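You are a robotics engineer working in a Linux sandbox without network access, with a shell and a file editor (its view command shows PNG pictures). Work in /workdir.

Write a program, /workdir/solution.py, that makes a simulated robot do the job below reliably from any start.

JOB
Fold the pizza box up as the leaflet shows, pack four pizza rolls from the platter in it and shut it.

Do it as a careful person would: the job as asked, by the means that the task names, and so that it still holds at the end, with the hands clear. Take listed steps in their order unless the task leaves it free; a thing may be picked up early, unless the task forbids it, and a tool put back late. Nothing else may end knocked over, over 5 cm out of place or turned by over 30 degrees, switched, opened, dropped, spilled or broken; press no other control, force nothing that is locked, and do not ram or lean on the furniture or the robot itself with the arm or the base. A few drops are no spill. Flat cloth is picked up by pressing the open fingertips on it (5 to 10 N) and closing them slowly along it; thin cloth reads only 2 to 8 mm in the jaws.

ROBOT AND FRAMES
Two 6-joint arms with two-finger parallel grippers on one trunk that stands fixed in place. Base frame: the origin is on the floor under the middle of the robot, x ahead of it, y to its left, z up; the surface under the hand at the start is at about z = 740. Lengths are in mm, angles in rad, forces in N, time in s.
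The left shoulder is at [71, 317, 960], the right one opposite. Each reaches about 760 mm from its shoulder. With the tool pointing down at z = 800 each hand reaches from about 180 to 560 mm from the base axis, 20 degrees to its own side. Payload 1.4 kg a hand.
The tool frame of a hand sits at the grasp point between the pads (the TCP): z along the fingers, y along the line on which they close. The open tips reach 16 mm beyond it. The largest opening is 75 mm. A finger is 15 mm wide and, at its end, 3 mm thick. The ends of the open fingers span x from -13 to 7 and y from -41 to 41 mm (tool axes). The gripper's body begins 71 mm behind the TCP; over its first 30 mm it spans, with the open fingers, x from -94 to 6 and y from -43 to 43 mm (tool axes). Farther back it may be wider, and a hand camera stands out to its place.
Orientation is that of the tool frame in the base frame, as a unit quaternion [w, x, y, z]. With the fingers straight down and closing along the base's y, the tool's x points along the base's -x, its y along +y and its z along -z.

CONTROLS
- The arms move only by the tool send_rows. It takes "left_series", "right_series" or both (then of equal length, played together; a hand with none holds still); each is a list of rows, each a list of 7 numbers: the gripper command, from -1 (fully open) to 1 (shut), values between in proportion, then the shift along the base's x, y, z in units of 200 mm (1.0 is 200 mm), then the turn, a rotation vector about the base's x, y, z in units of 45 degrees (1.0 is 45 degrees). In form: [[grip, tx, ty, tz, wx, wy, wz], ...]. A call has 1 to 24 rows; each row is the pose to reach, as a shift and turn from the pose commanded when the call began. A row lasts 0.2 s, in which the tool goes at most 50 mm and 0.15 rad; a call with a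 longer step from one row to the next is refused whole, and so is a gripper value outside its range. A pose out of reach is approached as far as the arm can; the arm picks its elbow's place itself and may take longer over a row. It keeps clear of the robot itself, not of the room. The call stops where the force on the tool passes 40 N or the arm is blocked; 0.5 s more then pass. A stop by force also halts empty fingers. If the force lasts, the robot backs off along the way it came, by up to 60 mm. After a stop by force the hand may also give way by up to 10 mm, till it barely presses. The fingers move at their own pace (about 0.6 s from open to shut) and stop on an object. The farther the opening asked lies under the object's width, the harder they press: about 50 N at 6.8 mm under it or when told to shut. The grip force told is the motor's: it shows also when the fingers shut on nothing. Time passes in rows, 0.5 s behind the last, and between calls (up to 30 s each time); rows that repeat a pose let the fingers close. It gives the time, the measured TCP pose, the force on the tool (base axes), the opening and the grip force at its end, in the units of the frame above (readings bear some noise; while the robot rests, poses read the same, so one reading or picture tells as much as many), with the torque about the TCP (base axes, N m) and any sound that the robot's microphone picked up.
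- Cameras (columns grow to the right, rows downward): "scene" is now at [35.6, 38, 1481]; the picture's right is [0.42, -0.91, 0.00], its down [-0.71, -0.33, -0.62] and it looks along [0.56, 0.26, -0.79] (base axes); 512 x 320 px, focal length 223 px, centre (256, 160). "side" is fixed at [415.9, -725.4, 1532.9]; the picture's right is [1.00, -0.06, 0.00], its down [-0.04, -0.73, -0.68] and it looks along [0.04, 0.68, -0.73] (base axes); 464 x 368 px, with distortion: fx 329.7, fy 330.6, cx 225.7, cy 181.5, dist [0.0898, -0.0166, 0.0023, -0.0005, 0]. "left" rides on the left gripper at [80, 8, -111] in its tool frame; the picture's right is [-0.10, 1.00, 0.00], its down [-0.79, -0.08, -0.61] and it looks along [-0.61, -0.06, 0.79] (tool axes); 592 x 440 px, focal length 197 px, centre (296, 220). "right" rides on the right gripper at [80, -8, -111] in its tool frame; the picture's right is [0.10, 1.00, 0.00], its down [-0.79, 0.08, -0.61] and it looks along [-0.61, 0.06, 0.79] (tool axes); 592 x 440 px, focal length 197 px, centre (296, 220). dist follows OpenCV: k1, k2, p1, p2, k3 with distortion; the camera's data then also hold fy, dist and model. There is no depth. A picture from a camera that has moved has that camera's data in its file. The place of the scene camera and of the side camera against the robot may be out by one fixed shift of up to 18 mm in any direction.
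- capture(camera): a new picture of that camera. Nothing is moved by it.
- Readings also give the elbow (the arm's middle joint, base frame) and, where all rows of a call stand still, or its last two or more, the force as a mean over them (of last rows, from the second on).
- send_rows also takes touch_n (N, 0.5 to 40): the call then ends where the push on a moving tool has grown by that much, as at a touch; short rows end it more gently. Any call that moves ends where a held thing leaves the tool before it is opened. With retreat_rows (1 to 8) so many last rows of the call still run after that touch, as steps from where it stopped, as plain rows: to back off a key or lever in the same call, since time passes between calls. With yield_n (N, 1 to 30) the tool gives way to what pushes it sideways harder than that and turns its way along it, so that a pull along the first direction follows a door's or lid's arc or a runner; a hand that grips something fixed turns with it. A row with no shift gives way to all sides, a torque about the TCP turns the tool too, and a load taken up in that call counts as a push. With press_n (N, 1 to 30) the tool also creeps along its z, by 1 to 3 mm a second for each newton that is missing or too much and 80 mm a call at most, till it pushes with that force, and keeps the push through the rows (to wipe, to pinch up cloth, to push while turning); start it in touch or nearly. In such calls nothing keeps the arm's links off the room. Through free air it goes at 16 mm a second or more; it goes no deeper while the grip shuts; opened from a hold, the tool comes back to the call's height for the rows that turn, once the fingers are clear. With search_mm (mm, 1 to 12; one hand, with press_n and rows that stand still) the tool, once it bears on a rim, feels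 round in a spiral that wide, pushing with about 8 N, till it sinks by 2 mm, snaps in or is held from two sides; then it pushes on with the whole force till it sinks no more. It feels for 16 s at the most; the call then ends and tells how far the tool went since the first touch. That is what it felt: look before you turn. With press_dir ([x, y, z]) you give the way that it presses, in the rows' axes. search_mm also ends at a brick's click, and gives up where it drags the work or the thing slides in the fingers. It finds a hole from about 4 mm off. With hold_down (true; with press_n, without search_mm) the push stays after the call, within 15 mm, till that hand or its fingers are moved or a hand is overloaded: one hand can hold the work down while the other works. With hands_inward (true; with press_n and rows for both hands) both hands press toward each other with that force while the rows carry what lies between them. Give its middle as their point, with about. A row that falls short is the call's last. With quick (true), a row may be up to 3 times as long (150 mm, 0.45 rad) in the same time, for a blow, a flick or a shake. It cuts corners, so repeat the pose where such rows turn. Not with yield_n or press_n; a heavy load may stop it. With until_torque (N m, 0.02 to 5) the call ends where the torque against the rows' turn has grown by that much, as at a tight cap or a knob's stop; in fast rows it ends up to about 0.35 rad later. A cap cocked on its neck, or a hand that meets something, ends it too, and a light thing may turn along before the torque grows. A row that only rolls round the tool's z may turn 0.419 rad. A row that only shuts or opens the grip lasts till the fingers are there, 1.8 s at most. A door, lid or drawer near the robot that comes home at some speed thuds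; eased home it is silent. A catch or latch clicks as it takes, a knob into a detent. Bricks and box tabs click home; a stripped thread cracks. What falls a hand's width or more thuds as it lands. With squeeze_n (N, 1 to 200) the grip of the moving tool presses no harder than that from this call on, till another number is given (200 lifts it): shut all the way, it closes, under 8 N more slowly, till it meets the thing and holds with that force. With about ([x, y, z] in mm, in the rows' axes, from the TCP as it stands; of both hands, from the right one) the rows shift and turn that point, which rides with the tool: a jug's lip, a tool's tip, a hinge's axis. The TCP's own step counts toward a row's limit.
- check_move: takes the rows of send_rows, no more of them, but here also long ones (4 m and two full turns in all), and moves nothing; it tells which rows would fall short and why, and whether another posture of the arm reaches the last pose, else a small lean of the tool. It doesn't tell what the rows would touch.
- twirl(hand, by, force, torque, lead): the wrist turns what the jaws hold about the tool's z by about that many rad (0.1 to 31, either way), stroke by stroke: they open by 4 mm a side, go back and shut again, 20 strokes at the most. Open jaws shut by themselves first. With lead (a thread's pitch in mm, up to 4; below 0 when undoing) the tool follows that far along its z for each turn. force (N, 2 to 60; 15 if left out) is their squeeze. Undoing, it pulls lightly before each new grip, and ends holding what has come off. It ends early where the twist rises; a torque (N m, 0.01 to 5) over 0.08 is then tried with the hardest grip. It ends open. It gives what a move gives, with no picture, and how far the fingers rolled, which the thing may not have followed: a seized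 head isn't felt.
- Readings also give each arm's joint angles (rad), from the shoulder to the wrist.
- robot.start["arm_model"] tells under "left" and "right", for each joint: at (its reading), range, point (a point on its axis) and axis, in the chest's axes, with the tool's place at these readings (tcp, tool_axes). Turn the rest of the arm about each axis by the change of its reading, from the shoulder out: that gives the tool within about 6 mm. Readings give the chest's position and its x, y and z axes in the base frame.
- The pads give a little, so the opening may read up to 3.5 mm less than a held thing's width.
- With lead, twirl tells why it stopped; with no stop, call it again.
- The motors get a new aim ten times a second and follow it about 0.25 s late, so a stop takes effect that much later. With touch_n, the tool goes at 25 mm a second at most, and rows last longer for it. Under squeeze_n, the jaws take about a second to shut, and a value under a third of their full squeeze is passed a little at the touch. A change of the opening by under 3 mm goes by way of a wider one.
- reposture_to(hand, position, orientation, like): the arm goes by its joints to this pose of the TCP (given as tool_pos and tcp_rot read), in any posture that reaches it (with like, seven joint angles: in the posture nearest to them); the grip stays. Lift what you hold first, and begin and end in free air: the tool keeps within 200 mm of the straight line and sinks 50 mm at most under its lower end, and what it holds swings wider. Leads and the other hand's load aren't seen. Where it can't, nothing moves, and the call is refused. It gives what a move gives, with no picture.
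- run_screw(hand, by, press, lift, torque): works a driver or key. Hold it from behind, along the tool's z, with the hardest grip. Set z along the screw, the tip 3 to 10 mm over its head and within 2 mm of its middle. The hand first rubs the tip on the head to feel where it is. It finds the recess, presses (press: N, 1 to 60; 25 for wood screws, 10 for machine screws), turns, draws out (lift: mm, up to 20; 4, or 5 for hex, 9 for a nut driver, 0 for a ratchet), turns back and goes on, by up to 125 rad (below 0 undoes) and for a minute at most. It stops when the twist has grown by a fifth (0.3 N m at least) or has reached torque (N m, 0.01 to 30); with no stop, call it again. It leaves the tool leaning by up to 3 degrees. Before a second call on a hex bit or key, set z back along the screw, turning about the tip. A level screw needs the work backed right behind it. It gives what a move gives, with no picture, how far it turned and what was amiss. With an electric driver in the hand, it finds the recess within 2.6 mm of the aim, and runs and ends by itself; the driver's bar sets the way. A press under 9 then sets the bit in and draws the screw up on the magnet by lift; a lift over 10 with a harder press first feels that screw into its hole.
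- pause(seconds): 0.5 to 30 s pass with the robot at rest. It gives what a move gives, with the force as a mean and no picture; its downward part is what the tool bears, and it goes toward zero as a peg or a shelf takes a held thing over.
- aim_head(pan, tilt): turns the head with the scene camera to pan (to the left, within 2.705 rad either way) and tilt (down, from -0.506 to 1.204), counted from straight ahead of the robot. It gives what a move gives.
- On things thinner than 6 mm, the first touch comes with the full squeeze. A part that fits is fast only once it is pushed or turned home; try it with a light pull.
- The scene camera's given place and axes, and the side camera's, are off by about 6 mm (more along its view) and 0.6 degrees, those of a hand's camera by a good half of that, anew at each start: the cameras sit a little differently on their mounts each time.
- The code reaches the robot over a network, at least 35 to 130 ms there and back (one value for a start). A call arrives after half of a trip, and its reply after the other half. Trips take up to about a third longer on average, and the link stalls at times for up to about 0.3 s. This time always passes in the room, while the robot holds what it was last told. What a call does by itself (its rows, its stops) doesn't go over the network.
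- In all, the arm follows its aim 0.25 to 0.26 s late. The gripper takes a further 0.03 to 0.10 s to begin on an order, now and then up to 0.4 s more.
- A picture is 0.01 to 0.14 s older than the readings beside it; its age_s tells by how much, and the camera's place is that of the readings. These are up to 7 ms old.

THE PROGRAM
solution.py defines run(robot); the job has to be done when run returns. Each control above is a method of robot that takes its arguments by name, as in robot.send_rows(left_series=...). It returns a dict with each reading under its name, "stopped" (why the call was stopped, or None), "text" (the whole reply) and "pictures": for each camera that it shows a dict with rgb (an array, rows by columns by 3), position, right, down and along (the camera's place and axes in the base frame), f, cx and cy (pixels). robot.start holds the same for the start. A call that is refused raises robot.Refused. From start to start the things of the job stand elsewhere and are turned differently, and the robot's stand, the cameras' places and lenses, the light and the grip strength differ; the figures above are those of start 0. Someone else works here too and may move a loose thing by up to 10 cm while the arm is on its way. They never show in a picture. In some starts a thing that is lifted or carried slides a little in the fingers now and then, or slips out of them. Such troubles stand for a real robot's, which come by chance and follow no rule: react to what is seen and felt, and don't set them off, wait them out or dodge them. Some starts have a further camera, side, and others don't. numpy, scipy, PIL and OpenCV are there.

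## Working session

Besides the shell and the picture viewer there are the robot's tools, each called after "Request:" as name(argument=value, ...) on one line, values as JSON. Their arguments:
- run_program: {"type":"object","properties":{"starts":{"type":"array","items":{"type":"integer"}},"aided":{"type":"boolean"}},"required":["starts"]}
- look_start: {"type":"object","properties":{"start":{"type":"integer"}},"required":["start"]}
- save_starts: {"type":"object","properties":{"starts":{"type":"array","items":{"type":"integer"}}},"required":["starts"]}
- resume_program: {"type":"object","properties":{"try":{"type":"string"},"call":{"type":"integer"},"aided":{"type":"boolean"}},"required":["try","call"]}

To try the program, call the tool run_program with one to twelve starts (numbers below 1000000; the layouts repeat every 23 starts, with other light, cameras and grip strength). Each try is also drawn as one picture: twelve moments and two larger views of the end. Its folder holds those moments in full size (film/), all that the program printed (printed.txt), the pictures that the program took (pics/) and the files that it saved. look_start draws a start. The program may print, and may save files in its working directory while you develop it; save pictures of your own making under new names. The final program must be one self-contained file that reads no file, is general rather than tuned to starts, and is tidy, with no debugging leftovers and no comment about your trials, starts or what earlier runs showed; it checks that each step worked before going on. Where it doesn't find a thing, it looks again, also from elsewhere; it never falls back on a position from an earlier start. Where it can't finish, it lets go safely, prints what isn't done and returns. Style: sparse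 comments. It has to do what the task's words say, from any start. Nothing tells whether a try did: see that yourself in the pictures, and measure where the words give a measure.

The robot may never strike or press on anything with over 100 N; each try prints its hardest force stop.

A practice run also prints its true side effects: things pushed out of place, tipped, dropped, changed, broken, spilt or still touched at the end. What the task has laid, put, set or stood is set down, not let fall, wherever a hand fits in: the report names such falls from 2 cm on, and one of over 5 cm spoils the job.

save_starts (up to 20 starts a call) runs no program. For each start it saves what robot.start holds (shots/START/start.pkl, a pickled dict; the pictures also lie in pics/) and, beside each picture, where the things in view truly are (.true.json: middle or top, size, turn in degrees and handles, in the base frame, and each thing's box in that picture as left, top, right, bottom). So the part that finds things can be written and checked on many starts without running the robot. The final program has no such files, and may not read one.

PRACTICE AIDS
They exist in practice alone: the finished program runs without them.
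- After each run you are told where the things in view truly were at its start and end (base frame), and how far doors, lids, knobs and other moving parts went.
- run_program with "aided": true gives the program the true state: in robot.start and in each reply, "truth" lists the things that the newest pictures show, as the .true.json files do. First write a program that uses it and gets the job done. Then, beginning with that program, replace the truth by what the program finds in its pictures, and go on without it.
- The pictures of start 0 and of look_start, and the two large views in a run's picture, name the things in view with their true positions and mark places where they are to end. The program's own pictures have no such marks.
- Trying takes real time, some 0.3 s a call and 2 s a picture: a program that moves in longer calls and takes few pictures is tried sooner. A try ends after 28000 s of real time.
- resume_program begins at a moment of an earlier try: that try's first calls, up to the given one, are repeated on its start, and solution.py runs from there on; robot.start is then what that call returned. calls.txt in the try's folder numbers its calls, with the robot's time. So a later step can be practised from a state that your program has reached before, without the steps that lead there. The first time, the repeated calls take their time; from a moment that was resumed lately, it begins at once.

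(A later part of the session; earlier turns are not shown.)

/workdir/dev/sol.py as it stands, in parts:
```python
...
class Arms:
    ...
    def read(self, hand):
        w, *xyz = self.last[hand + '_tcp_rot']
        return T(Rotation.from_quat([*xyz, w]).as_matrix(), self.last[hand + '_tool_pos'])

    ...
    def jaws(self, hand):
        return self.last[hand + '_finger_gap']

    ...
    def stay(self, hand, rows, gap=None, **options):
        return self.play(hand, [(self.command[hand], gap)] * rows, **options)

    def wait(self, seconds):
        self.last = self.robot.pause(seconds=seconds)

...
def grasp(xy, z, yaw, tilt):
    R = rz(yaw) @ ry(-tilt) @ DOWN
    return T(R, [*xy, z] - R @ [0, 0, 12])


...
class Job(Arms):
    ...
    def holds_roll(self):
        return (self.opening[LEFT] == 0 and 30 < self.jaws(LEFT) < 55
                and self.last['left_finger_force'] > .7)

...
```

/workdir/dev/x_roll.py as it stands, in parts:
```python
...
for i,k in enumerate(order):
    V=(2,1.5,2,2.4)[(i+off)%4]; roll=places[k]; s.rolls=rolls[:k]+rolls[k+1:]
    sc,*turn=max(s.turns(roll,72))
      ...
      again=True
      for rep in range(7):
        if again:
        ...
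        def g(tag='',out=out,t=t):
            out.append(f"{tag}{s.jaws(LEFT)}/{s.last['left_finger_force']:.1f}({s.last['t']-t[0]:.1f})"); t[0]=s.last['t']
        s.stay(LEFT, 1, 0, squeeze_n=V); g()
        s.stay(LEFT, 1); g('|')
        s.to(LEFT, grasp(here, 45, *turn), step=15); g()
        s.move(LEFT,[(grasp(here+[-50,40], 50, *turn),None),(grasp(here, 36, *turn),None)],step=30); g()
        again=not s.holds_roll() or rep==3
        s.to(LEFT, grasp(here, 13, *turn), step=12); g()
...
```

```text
truly, at the start (base frame, mm): pizza box middle [448.0, -66.0, 741.0], turned -161.0 degrees; pizza roll middle [640.0, 217.0, 754.0], turned 108.0 degrees; pizza box inside top [449.0, -68.0, 743.0], turned -161.0 degrees; pizza roll middle [596.0, 300.0, 754.0], turned -92.0 degrees; pizza roll middle [564.0, 176.0, 754.0], turned 28.0 degrees; pizza roll middle [520.0, 260.0, 754.0], turned -172.0 degrees; pizza box right side middle [338.0, -103.0, 741.0], turned to 0.0 degrees (shut 90.0, open 0.0); pizza box right front ear middle [299.0, 13.0, 741.0], turned to -0.0 degrees (shut 90.0, open 0.0); pizza box inner wall middle [392.0, 100.0, 741.0], turned to 0.0 degrees (shut 90.0, open 0.0); pizza box right back ear middle [377.0, -217.0, 741.0], turned to 0.0 degrees (shut 90.0, open 0.0); pizza box wall top middle [401.0, 74.0, 741.0], turned to -0.0 degrees (shut 90.0, open 0.0); pizza box front wall middle [409.0, 48.0, 741.0], turned to -0.0 degrees (shut 90.0, open 0.0); pizza box back wall middle [487.0, -181.0, 741.0], turned to -0.0 degrees (shut 90.0, open 0.0); pizza box left front ear middle [518.0, 87.0, 741.0], turned to -0.0 degrees (shut 90.0, open 0.0); pizza box left side middle [558.0, -29.0, 741.0], turned to 0.0 degrees (shut 90.0, open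 0.0); platter middle [580.0, 238.0, 745.0], turned 28.0 degrees
truly, at the end (base frame, mm): pizza box middle [448.0, -66.0, 741.0], turned -161.0 degrees; pizza roll middle [564.0, 211.0, 754.0], turned 34.0 degrees; pizza box inside top [449.0, -68.0, 743.0], turned -161.0 degrees; pizza roll middle [516.0, 258.0, 754.0], turned -177.0 degrees; pizza roll middle [633.0, 214.0, 754.0], turned 112.0 degrees; pizza roll middle [590.0, 301.0, 754.0], turned -94.0 degrees; pizza box right lid wing middle [424.0, -327.0, 741.0], turned to 0.0 degrees (shut 90.0, open 0.0)
truly, parts that move: pizza box right side turns from 90 (shut) to 0 (open) degrees: 0 at the start, 0 to 0 on the way, 0 at the end; pizza box right front ear turns from 90 (shut) to 0 (open) degrees: -0 at the start, -0 to -0 on the way, -0 at the end; pizza box inner wall turns from 90 (shut) to 0 (open) degrees: 0 at the start, 0 to 0 on the way, 0 at the end; pizza box right back ear turns from 90 (shut) to 0 (open) degrees: 0 at the start, 0 to 0 on the way, 0 at the end; pizza box wall top turns from 90 (shut) to 0 (open) degrees: -0 at the start, -0 to -0 on the way, -0 at the end; pizza box front wall turns from 90 (shut) to 0 (open) degrees: -0 at the start, -0 to -0 on the way, -0 at the end; pizza box back wall turns from 90 (shut) to 0 (open) degrees: -0 at the start, -0 to -0 on the way, -0 at the end; pizza box left front ear turns from 90 (shut) to 0 (open) degrees: -0 at the start, -0 to -0 on the way, -0 at the end

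start 99: the program ran to its end; ended at 351 s after 282 calls; force stops 0; side effects: none; picture: runs/080_start99/film.png
truly, at the start (base frame, mm): pizza box middle [534.0, -105.0, 741.0], turned 173.0 degrees; pizza roll middle [468.0, 192.0, 754.0], turned -20.0 degrees; pizza box inside top [533.0, -107.0, 743.0], turned 173.0 degrees; pizza roll middle [561.0, 176.0, 754.0], turned 140.0 degrees; pizza roll middle [575.0, 261.0, 754.0], turned 60.0 degrees; pizza roll middle [482.0, 277.0, 754.0], turned -100.0 degrees; pizza box right side middle [419.0, -91.0, 741.0], turned to 0.0 degrees (shut 90.0, open 0.0); pizza box right back ear middle [404.0, -210.0, 741.0], turned to 0.0 degrees (shut 90.0, open 0.0); pizza box right front ear middle [434.0, 31.0, 741.0], turned to -0.0 degrees (shut 90.0, open 0.0); pizza box back wall middle [519.0, -225.0, 741.0], turned to -0.0 degrees (shut 90.0, open 0.0); pizza box right lid wing middle [399.0, -330.0, 741.0], turned to 0.0 degrees (shut 90.0, open 0.0); pizza box front wall middle [549.0, 15.0, 741.0], turned to -0.0 degrees (shut 90.0, open 0.0); pizza box wall top middle [552.0, 42.0, 741.0], turned to -0.0 degrees (shut 90.0, open 0.0); pizza box inner wall middle [556.0, 68.0, 741.0], turned to 0.0 degrees (shut 90.0, open 0.0); pizza box lid middle [504.0, -340.0, 741.0], turned to 0.0 degrees (shut 90.0, open 0.0); pizza box left side middle [648.0, -120.0, 741.0], turned to 0.0 degrees (shut 90.0, open 0.0)
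truly, at the end (base frame, mm): pizza box middle [534.0, -105.0, 741.0], turned 173.0 degrees; pizza roll middle [559.0, 175.0, 754.0], turned 142.0 degrees; pizza box inside top [533.0, -107.0, 743.0], turned 173.0 degrees; pizza roll middle [471.0, 192.0, 754.0], turned -20.0 degrees; pizza roll middle [549.0, 253.0, 754.0], turned 55.0 degrees; pizza roll middle [490.0, 278.0, 754.0], turned -101.0 degrees; pizza box lid flap middle [490.0, -450.0, 741.0], turned to 0.0 degrees (shut 90.0, open 0.0); pizza box right lid wing middle [399.0, -330.0, 741.0], turned to 0.0 degrees (shut 90.0, open 0.0); pizza box lid middle [504.0, -340.0, 741.0], turned to 0.0 degrees (shut 90.0, open 0.0)
truly, parts that move: pizza box right side turns from 90 (shut) to 0 (open) degrees: 0 at the start, 0 to 0 on the way, 0 at the end; pizza box right back ear turns from 90 (shut) to 0 (open) degrees: 0 at the start, 0 to 0 on the way, 0 at the end; pizza box right front ear turns from 90 (shut) to 0 (open) degrees: -0 at the start, -0 to -0 on the way, -0 at the end; pizza box back wall turns from 90 (shut) to 0 (open) degrees: -0 at the start, -0 to -0 on the way, -0 at the end; pizza box right lid wing turns from 90 (shut) to 0 (open) degrees: 0 at the start, 0 to 0 on the way, 0 at the end; pizza box front wall turns from 90 (shut) to 0 (open) degrees: -0 at the start, -0 to -0 on the way, -0 at the end; pizza box wall top turns from 90 (shut) to 0 (open) degrees: -0 at the start, -0 to -0 on the way, -0 at the end; pizza box inner wall turns from 90 (shut) to 0 (open) degrees: 0 at the start, 0 to 0 on the way, 0 at the end

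start 100: the program ran to its end; ended at 359 s after 278 calls; force stops 0; side effects: none; picture: runs/080_start100/film.png
truly, at the start (base frame, mm): pizza box middle [403.0, -276.0, 741.0], turned -142.0 degrees; pizza roll middle [357.0, 193.0, 754.0], turned -39.0 degrees; pizza box inside top [404.0, -277.0, 743.0], turned -142.0 degrees; pizza roll middle [398.0, 268.0, 754.0], turned -119.0 degrees; pizza roll middle [481.0, 222.0, 754.0], turned 41.0 degrees; pizza roll middle [439.0, 147.0, 754.0], turned 121.0 degrees; platter middle [419.0, 207.0, 745.0], turned -119.0 degrees; pizza box inner wall middle [296.0, -137.0, 741.0], turned to 0.0 degrees (shut 90.0, open 0.0); pizza box wall top middle [312.0, -158.0, 741.0], turned to -0.0 degrees (shut 90.0, open 0.0); pizza box front wall middle [329.0, -180.0, 741.0], turned to -0.0 degrees (shut 90.0, open 0.0); pizza box right front ear middle [236.0, -249.0, 741.0], turned to -0.0 degrees (shut 90.0, open 0.0); pizza box left front ear middle [419.0, -108.0, 741.0], turned to -0.0 degrees (shut 90.0, open 0.0); pizza box right side middle [311.0, -346.0, 741.0], turned to 0.0 degrees (shut 90.0, open 0.0); pizza box left side middle [494.0, -205.0, 741.0], turned to 0.0 degrees (shut 90.0, open 0.0); pizza box back wall middle [476.0, -371.0, 741.0], turned to -0.0 degrees (shut 90.0, open 0.0)
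truly, at the end (base frame, mm): pizza box middle [403.0, -276.0, 741.0], turned -142.0 degrees; pizza roll middle [437.0, 143.0, 754.0], turned 123.0 degrees; pizza box inside top [404.0, -277.0, 743.0], turned -142.0 degrees; pizza roll middle [353.0, 192.0, 754.0], turned -41.0 degrees; pizza roll middle [479.0, 218.0, 754.0], turned 41.0 degrees; pizza roll middle [398.0, 268.0, 754.0], turned -121.0 degrees; pizza box right back ear middle [385.0, -441.0, 741.0], turned to 0.0 degrees (shut 90.0, open 0.0); pizza box right lid wing middle [465.0, -530.0, 741.0], turned to 0.0 degrees (shut 90.0, open 0.0); pizza box right side middle [311.0, -346.0, 741.0], turned to 0.0 degrees (shut 90.0, open 0.0); pizza box back wall middle [476.0, -371.0, 741.0], turned to -0.0 degrees (shut 90.0, open 0.0); pizza box right front ear middle [236.0, -249.0, 741.0], turned to -0.0 degrees (shut 90.0, open 0.0); pizza box lid middle [547.0, -463.0, 741.0], turned to 0.0 degrees (shut 90.0, open 0.0)
truly, parts that move: pizza box inner wall turns from 90 (shut) to 0 (open) degrees: 0 at the start, 0 to 0 on the way, 0 at the end; pizza box wall top turns from 90 (shut) to 0 (open) degrees: -0 at the start, -0 to -0 on the way, -0 at the end; pizza box front wall turns from 90 (shut) to 0 (open) degrees: -0 at the start, -0 to -0 on the way, -0 at the end; pizza box right front ear turns from 90 (shut) to 0 (open) degrees: -0 at the start, -0 to -0 on the way, -0 at the end; pizza box left front ear turns from 90 (shut) to 0 (open) degrees: -0 at the start, -0 to -0 on the way, -0 at the end; pizza box right side turns from 90 (shut) to 0 (open) degrees: 0 at the start, 0 to 0 on the way, 0 at the end; pizza box left side turns from 90 (shut) to 0 (open) degrees: 0 at the start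, 0 to 0 on the way, 0 at the end; pizza box back wall turns from 90 (shut) to 0 (open) degrees: -0 at the start, -0 to -0 on the way, -0 at the end

start 101: the program ran to its end; ended at 365 s after 283 calls; force stops 0; side effects: pizza roll1 broken; picture: runs/080_start101/film.png
truly, at the start (base frame, mm): pizza box middle [496.0, -313.0, 741.0], turned -171.0 degrees; pizza roll middle [561.0, 135.0, 754.0], turned 136.0 degrees; pizza box inside top [496.0, -314.0, 743.0], turned -171.0 degrees; pizza roll middle [435.0, 116.0, 754.0], turned -144.0 degrees; pizza roll middle [513.0, 64.0, 754.0], turned 56.0 degrees; pizza roll middle [483.0, 187.0, 754.0], turned -64.0 degrees; pizza box right front ear middle [362.0, -211.0, 741.0], turned to -0.0 degrees (shut 90.0, open 0.0); pizza box inner wall middle [467.0, -140.0, 741.0], turned to 0.0 degrees (shut 90.0, open 0.0); pizza box wall top middle [472.0, -167.0, 741.0], turned to -0.0 degrees (shut 90.0, open 0.0); pizza box front wall middle [476.0, -194.0, 741.0], turned to -0.0 degrees (shut 90.0, open 0.0); pizza box right side middle [382.0, -332.0, 741.0], turned to 0.0 degrees (shut 90.0, open 0.0); pizza box left front ear middle [590.0, -173.0, 741.0], turned to -0.0 degrees (shut 90.0, open 0.0); platter middle [498.0, 125.0, 745.0], turned 56.0 degrees; pizza box right back ear middle [402.0, -450.0, 741.0], turned to 0.0 degrees (shut 90.0, open 0.0); pizza box left side middle [610.0, -294.0, 741.0], turned to 0.0 degrees (shut 90.0, open 0.0); pizza box back wall middle [516.0, -432.0, 741.0], turned to -0.0 degrees (shut 90.0, open 0.0)
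truly, at the end (base frame, mm): pizza box middle [496.0, -313.0, 741.0], turned -171.0 degrees; pizza roll middle [515.0, 61.0, 754.0], turned 62.0 degrees; pizza box inside top [496.0, -314.0, 743.0], turned -171.0 degrees; pizza roll middle [440.0, 108.0, 754.0], turned -141.0 degrees; pizza roll middle [561.0, 127.0, 754.0], turned 138.0 degrees; pizza roll middle [486.0, 176.0, 754.0], turned -63.0 degrees; pizza box right lid wing middle [431.0, -566.0, 741.0], turned to 0.0 degrees (shut 90.0, open 0.0); pizza box right back ear middle [402.0, -450.0, 741.0], turned to 0.0 degrees (shut 90.0, open 0.0); pizza box lid middle [534.0, -546.0, 741.0], turned to 0.0 degrees (shut 90.0, open 0.0); pizza box right side middle [382.0, -332.0, 741.0], turned to 0.0 degrees (shut 90.0, open 0.0); pizza box lid flap middle [552.0, -655.0, 741.0], turned to 0.0 degrees (shut 90.0, open 0.0); pizza box back wall middle [516.0, -432.0, 741.0], turned to -0.0 degrees (shut 90.0, open 0.0)
truly, parts that move: pizza box right front ear turns from 90 (shut) to 0 (open) degrees: -0 at the start, -0 to -0 on the way, -0 at the end; pizza box inner wall turns from 90 (shut) to 0 (open) degrees: 0 at the start, 0 to 0 on the way, 0 at the end; pizza box wall top turns from 90 (shut) to 0 (open) degrees: -0 at the start, -0 to -0 on the way, -0 at the end; pizza box front wall turns from 90 (shut) to 0 (open) degrees: -0 at the start, -0 to -0 on the way, -0 at the end; pizza box right side turns from 90 (shut) to 0 (open) degrees: 0 at the start, 0 to 0 on the way, 0 at the end; pizza box left front ear turns from 90 (shut) to 0 (open) degrees: -0 at the start, -0 to -0 on the way, -0 at the end; pizza box right back ear turns from 90 (shut) to 0 (open) degrees: 0 at the start,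 0 to 0 on the way, 0 at the end; pizza box left side turns from 90 (shut) to 0 (open) degrees: 0 at the start, 0 to 0 on the way, 0 at the end

start 102: the program ran to its end; ended at 369 s after 281 calls; force stops 0; side effects: pizza roll4 broken; picture: runs/080_start102/film.png
truly, at the start (base frame, mm): pizza box middle [496.0, -164.0, 741.0], turned -171.0 degrees; pizza roll middle [550.0, 125.0, 754.0], turned -42.0 degrees; pizza box inside top [496.0, -166.0, 743.0], turned -171.0 degrees; pizza roll middle [470.0, 157.0, 754.0], turned 38.0 degrees; pizza roll middle [584.0, 212.0, 754.0], turned 158.0 degrees; pizza roll middle [504.0, 244.0, 754.0], turned -122.0 degrees; pizza box right front ear middle [362.0, -62.0, 741.0], turned to -0.0 degrees (shut 90.0, open 0.0); pizza box right side middle [382.0, -183.0, 741.0], turned to 0.0 degrees (shut 90.0, open 0.0); pizza box front wall middle [477.0, -45.0, 741.0], turned to -0.0 degrees (shut 90.0, open 0.0); pizza box wall top middle [472.0, -18.0, 741.0], turned to -0.0 degrees (shut 90.0, open 0.0); pizza box inner wall middle [468.0, 9.0, 741.0], turned to 0.0 degrees (shut 90.0, open 0.0); pizza box right back ear middle [401.0, -301.0, 741.0], turned to 0.0 degrees (shut 90.0, open 0.0); pizza box back wall middle [515.0, -284.0, 741.0], turned to -0.0 degrees (shut 90.0, open 0.0); pizza box left front ear middle [591.0, -25.0, 741.0], turned to -0.0 degrees (shut 90.0, open 0.0); pizza box left side middle [610.0, -146.0, 741.0], turned to 0.0 degrees (shut 90.0, open 0.0)
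truly, at the end (base frame, mm): pizza box middle [496.0, -164.0, 741.0], turned -171.0 degrees; pizza roll middle [548.0, 126.0, 754.0], turned -42.0 degrees; pizza box inside top [496.0, -166.0, 743.0], turned -171.0 degrees; pizza roll middle [473.0, 158.0, 754.0], turned 40.0 degrees; pizza roll middle [579.0, 212.0, 754.0], turned 160.0 degrees; pizza roll middle [507.0, 242.0, 754.0], turned -120.0 degrees; pizza box right lid wing middle [429.0, -418.0, 741.0], turned to 0.0 degrees (shut 90.0, open 0.0); pizza box lid flap middle [551.0, -507.0, 741.0], turned to 0.0 degrees (shut 90.0, open 0.0); pizza box right back ear middle [401.0, -301.0, 741.0], turned to 0.0 degrees (shut 90.0, open 0.0); pizza box lid middle [533.0, -398.0, 741.0], turned to 0.0 degrees (shut 90.0, open 0.0)
truly, parts that move: pizza box right front ear turns from 90 (shut) to 0 (open) degrees: -0 at the start, -0 to -0 on the way, -0 at the end; pizza box right side turns from 90 (shut) to 0 (open) degrees: 0 at the start, 0 to 0 on the way, 0 at the end; pizza box front wall turns from 90 (shut) to 0 (open) degrees: -0 at the start, -0 to -0 on the way, -0 at the end; pizza box wall top turns from 90 (shut) to 0 (open) degrees: -0 at the start, -0 to -0 on the way, -0 at the end; pizza box inner wall turns from 90 (shut) to 0 (open) degrees: 0 at the start, 0 to 0 on the way, 0 at the end; pizza box right back ear turns from 90 (shut) to 0 (open) degrees: 0 at the start, 0 to 0 on the way, 0 at the end; pizza box back wall turns from 90 (shut) to 0 (open) degrees: -0 at the start, -0 to -0 on the way, -0 at the end; pizza box left front ear turns from 90 (shut) to 0 (open) degrees: -0 at the start, -0 to -0 on the way, -0 at the end
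```

```bash
cd /workdir; cat runs/080_start95/out.txt | tail -8 | cut -c1-200; python3 - <<'E'
import glob,re,numpy as np,collections
S=collections.defaultdict(list)
for p in sorted(glob.glob('runs/080_start*/out.txt')):
    for l in open(p):
        if l.startswith('  G'):
            w=l.split(); V=float(w[1]); g=[tuple(map(float,m)) for m in re.findall(r'([\d.]+)/(-?[\d.]+)\(([\d.]+)\)',l)]
            S[V].append(g)
            gs=[x[0] for x in g]
            if min(gs)<43 or max(x[2] for x in g[1:2])>1: print(p[14:17],l.rstrip())
for V in sorted(S):
    G=np.array(S[V]); held=G[:,3,0]>30
    print(V,len(G),'lost',(~held).sum(),'first',np.percentile(G[:,0,0],[0,5,50,95,100]),'last',np.percentile(G[held,3,0],[0,5,50,95,100]),'force',np.percentile(G[held,3,1],[0,5,50,95,100]))
E
```

```text
  File "/workdir/dev/exp.py", line 102, in run
    if 'code' in CFG: exec(open('/workdir/dev/'+CFG['code']).read(),{**globals(),'s':j})
                      ~~~~^^^^^^^^^^^^^^^^^^^^^^^^^^^^^^^^^^^^^^^^^^^^^^^^^^^^^^^^^^^^^^
  File "<string>", line 3, in <module>
  File "/workdir/dev/sol.py", line 1131, in survey
    raise Stuck('the blank is out of reach')
sol.Stuck: the blank is out of reach
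END 15 27.6 
100   G 2 z9 48.5/1.3(2.2) |44.3/3.4(1.3) 44.3/3.0(1.2) 44.3/3.2(1.7) 44.3/3.2(1.0)
101   G 2.4 z8 42.6/9.6(3.3) |37.8/2.0(1.5) 36.9/5.7(1.7) 37.2/6.1(1.8) 37.2/6.0(1.0)
101   G 2.4 z11 42.6/7.4(2.3) |41.4/1.7(0.7) 41.4/2.3(1.2) 41.7/1.4(1.8) 41.4/2.0(0.9)
101   G 2.4 z9 42.3/3.7(3.3) |41.7/1.4(0.8) 41.7/1.7(1.2) 41.7/1.9(1.7) 41.7/1.8(1.0)
101   G 2.4 z10 40.2/7.1(3.1) |39.6/3.3(0.8) 39.6/3.5(1.1) 39.6/3.0(1.8) 39.6/3.6(0.9)
101   G 2.4 z9 42.0/9.6(2.8) |40.5/1.9(0.7) 40.5/2.8(1.2) 40.5/2.6(1.8) 40.5/2.5(0.9)
101   G 2.4 z13 42.0/7.1(2.6) |40.8/1.8(0.8) 40.8/1.7(1.1) 40.8/1.7(1.8) 40.8/2.2(0.9)
101   G 2 z8 48.3/1.2(2.1) |43.8/3.1(1.3) 43.8/3.7(1.1) 43.8/3.5(1.8) 43.8/3.1(1.0)
101   G 1.5 z10 45.9/4.2(3.0) |42.0/5.2(1.3) 42.0/5.1(1.1) 42.0/5.4(1.8) 42.0/5.4(1.0)
101   G 1.5 z17 48.3/0.5(2.4) |43.8/2.9(1.2) 43.8/3.4(1.2) 43.8/3.9(1.7) 43.8/3.5(1.0)
101   G 2 z11 43.5/6.3(2.9) |42.9/4.6(0.7) 42.9/4.1(1.2) 42.9/4.1(1.8) 42.9/3.7(0.9)
102   G 2 z10 42.9/13.1(3.0) |37.7/8.0(1.3) 38.1/6.5(1.2) 38.1/6.0(1.8) 38.1/6.3(1.0)
102   G 2 z10 44.8/4.1(3.0) |40.7/3.0(1.3) 40.7/3.3(1.2) 40.7/2.8(1.8) 40.7/3.2(1.1)
102   G 2 z10 40.0/5.7(3.1) |39.6/4.0(0.8) 39.6/4.2(1.2) 39.6/3.9(1.8) 39.6/3.9(1.0)
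102   G 2 z9 44.0/1.8(2.4) |44.4/2.5(0.8) 44.4/2.0(1.2) 44.0/1.1(1.8) 38.5/5.2(1.5)
102   G 2 z10 41.1/3.0(3.1) |41.1/2.8(0.8) 41.1/3.0(1.2) 41.1/3.1(1.8) 41.1/2.5(1.0)
102   G 1.5 z9 49.6/0.7(2.4) |45.1/2.0(1.3) 45.1/2.8(1.2) 45.1/2.5(1.8) 45.1/3.0(1.0)
102   G 1.5 z10 49.6/0.8(2.2) |44.8/3.1(1.3) 44.8/2.9(1.2) 44.8/3.1(1.8) 44.8/2.8(1.0)
91/   G 2 z9 47.9/1.9(2.2) |43.4/3.4(1.3) 43.4/3.6(1.3) 43.4/3.4(1.8) 43.4/3.1(1.0)
91/   G 2.4 z12 47.6/1.4(2.3) |42.8/4.4(1.3) 42.8/4.2(1.3) 42.8/4.5(1.8) 42.8/4.1(1.0)
91/   G 2.4 z12 47.6/1.7(2.2) |47.6/2.7(0.8) 47.6/1.1(1.3) 14.8/0.1(3.2) 0.0/0.1(1.0)
91/   G 2 z10 47.6/1.8(2.2) |43.1/4.2(1.4) 43.1/4.5(1.3) 43.1/4.1(2.0) 43.1/4.0(1.0)
91/   G 2 z10 47.6/1.9(2.2) |43.4/3.4(1.4) 43.4/3.6(1.2) 43.4/3.7(1.8) 43.4/3.6(1.0)
91/   G 1.5 z12 48.7/1.2(2.4) |44.0/3.4(1.3) 44.0/2.2(1.2) 44.0/2.7(1.9) 44.0/2.8(1.0)
92/   G 1.5 z10 47.6/1.1(2.4) |43.2/3.3(1.4) 43.2/4.3(1.2) 43.2/4.2(1.8) 43.2/3.4(1.1)
92/   G 1.5 z10 47.6/1.1(2.5) |43.6/5.5(1.3) 43.2/3.6(1.2) 43.2/4.0(1.8) 43.2/3.7(1.0)
92/   G 2 z9 48.8/1.3(2.2) |44.8/2.7(1.3) 44.8/3.7(1.2) 44.8/3.0(1.8) 44.8/3.5(1.0)
92/   G 2.4 z13 48.8/1.3(2.3) |44.4/3.1(1.3) 44.4/3.3(1.2) 44.4/3.4(1.9) 44.4/3.3(1.0)
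92/   G 2.4 z10 47.6/3.2(2.4) |43.2/4.5(1.4) 43.2/5.1(1.3) 43.2/4.3(1.8) 43.2/4.9(1.0)
93/   G 2 z11 0.0/0.0(5.6) |0.0/0.0(0.7) 0.0/0.0(1.2) 0.0/0.1(1.8) 0.0/0.2(0.9)
93/   G 1.5 z6 48.8/1.0(2.4) |43.9/3.2(1.3) 43.9/3.0(1.1) 43.9/3.1(1.8) 43.9/3.3(1.0)
93/   G 2 z11 48.8/0.9(2.1) |45.1/2.5(1.3) 45.0/2.9(1.2) 45.1/3.2(1.7) 45.0/2.9(1.0)
93/   G 2 z11 48.8/2.7(2.0) |45.1/2.9(1.3) 45.1/2.5(1.1) 45.1/2.8(1.8) 45.1/2.6(1.0)
94/   G 2.4 z9 48.0/2.7(2.4) |47.0/19.5(1.3) 44.0/3.0(1.2) 44.0/3.1(1.8) 44.0/3.1(0.9)
94/   G 1.5 z12 49.9/0.6(2.4) |45.3/2.5(1.3) 45.3/3.4(1.1) 45.3/2.2(1.8) 45.3/2.4(1.0)
94/   G 1.5 z12 48.5/1.1(2.4) |43.8/3.5(1.3) 43.8/3.6(1.2) 43.8/3.4(1.8) 44.0/3.8(1.0)
98/   G 2.4 z12 47.2/4.2(2.2) |46.8/1.6(0.8) 46.8/1.3(1.2) 7.2/0.3(4.1) 0.0/0.1(0.9)
98/   G 2.4 z10 47.5/1.0(2.2) |44.6/0.7(1.3) 40.3/6.2(1.7) 40.3/6.0(1.8) 40.3/5.7(1.5)
98/   G 2 z11 49.0/1.4(2.0) |44.3/2.9(1.3) 44.3/3.4(1.2) 42.8/4.0(1.8) 42.8/4.5(1.0)
1.5 63 lost 0 first [43.8  45.81 47.6  49.6  50.7 ] last [42.   43.53 46.4  48.16 50.7 ] force [0.5  1.01 1.9  3.85 5.4 ]
2.0 113 lost 1 first [ 0.   43.56 47.2  48.68 49.  ] last [38.1  43.01 46.2  47.   47.5 ] force [1.1   1.355 2.1   3.9   6.   ]
2.4 60 lost 2 first [40.2   42.285 47.35  48.5   48.8  ] last [37.2   40.47  46.2   47.015 48.2  ] force [1.4  1.4  2.2  4.33 6.1 ]
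```

```bash
cd /workdir; python3 - <<'E'
p='dev/x_roll.py'; t=open(p).read()
t=t.replace("V=(2,1.5,2,2.4)[(i+off)%4]; roll","V='-'; roll")
t=t.replace("for rep in range(7):","for rep in range(10):\n        V='ABCDE'[(rep+i+off)%5] if i%2 else 'ABCAB'[(rep+i+off)%5]")
t=t.replace("""        s.stay(LEFT, 1, 0, squeeze_n=V); g()
        s.stay(LEFT, 1); g('|')
""","""        s.stay(LEFT, 1, 40 if V=='E' else 0, squeeze_n=dict(A=3,B=2,C=1,D=3,E=2)[V]); g()
        if V=='D': s.wait(2)
        else: s.stay(LEFT, 1, squeeze_n=1)
        g('|')
""").replace("s.to(LEFT, grasp(here, 45, *turn), step=15); g()","s.to(LEFT, grasp(here, 45, *turn), step=15, squeeze_n=1); g()").replace("again=not s.holds_roll() or rep==3","again=s.jaws(LEFT)<30 or rep==4")
open(p,'w').write(t)
E
cat > dev/g.py <<'E'
import glob,re,sys,numpy as np,collections
S=collections.defaultdict(list); odd=collections.defaultdict(list)
for p in sorted(glob.glob(f'runs/{sys.argv[1]}_start*/out.txt')):
    for l in open(p):
        if l.startswith('  G'):
            V=l.split()[1]; g=[tuple(map(float,m)) for m in re.findall(r'([\d.]+)/(-?[\d.]+)\(([\d.]+)\)',l)]
            S[V].append(g); gs=[x[0] for x in g]
            if min(gs)<43 or gs[0]-gs[-1]>3 or g[0][2]>2.9: odd[V].append(p[14:17]+l.rstrip()[3:])
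for V in sorted(S):
    G=np.array(S[V]); held=G[:,-2,0]>30
    print(V,len(G),'lost',(~held).sum(),'first',np.percentile(G[:,0,0],[0,5,50,95,100]).round(1),'last',np.percentile(G[held,-1,0],[0,5,50,95,100]).round(1),'force',np.percentile(G[held,-2,1],[0,5,50,95,100]).round(1))
    print(*odd[V][:int(sys.argv[2]) if len(sys.argv)>2 else 12],len(odd[V]),sep='\n')
E
dev/cfg code=x_roll.py dump=0
```

```text
(no output)
```

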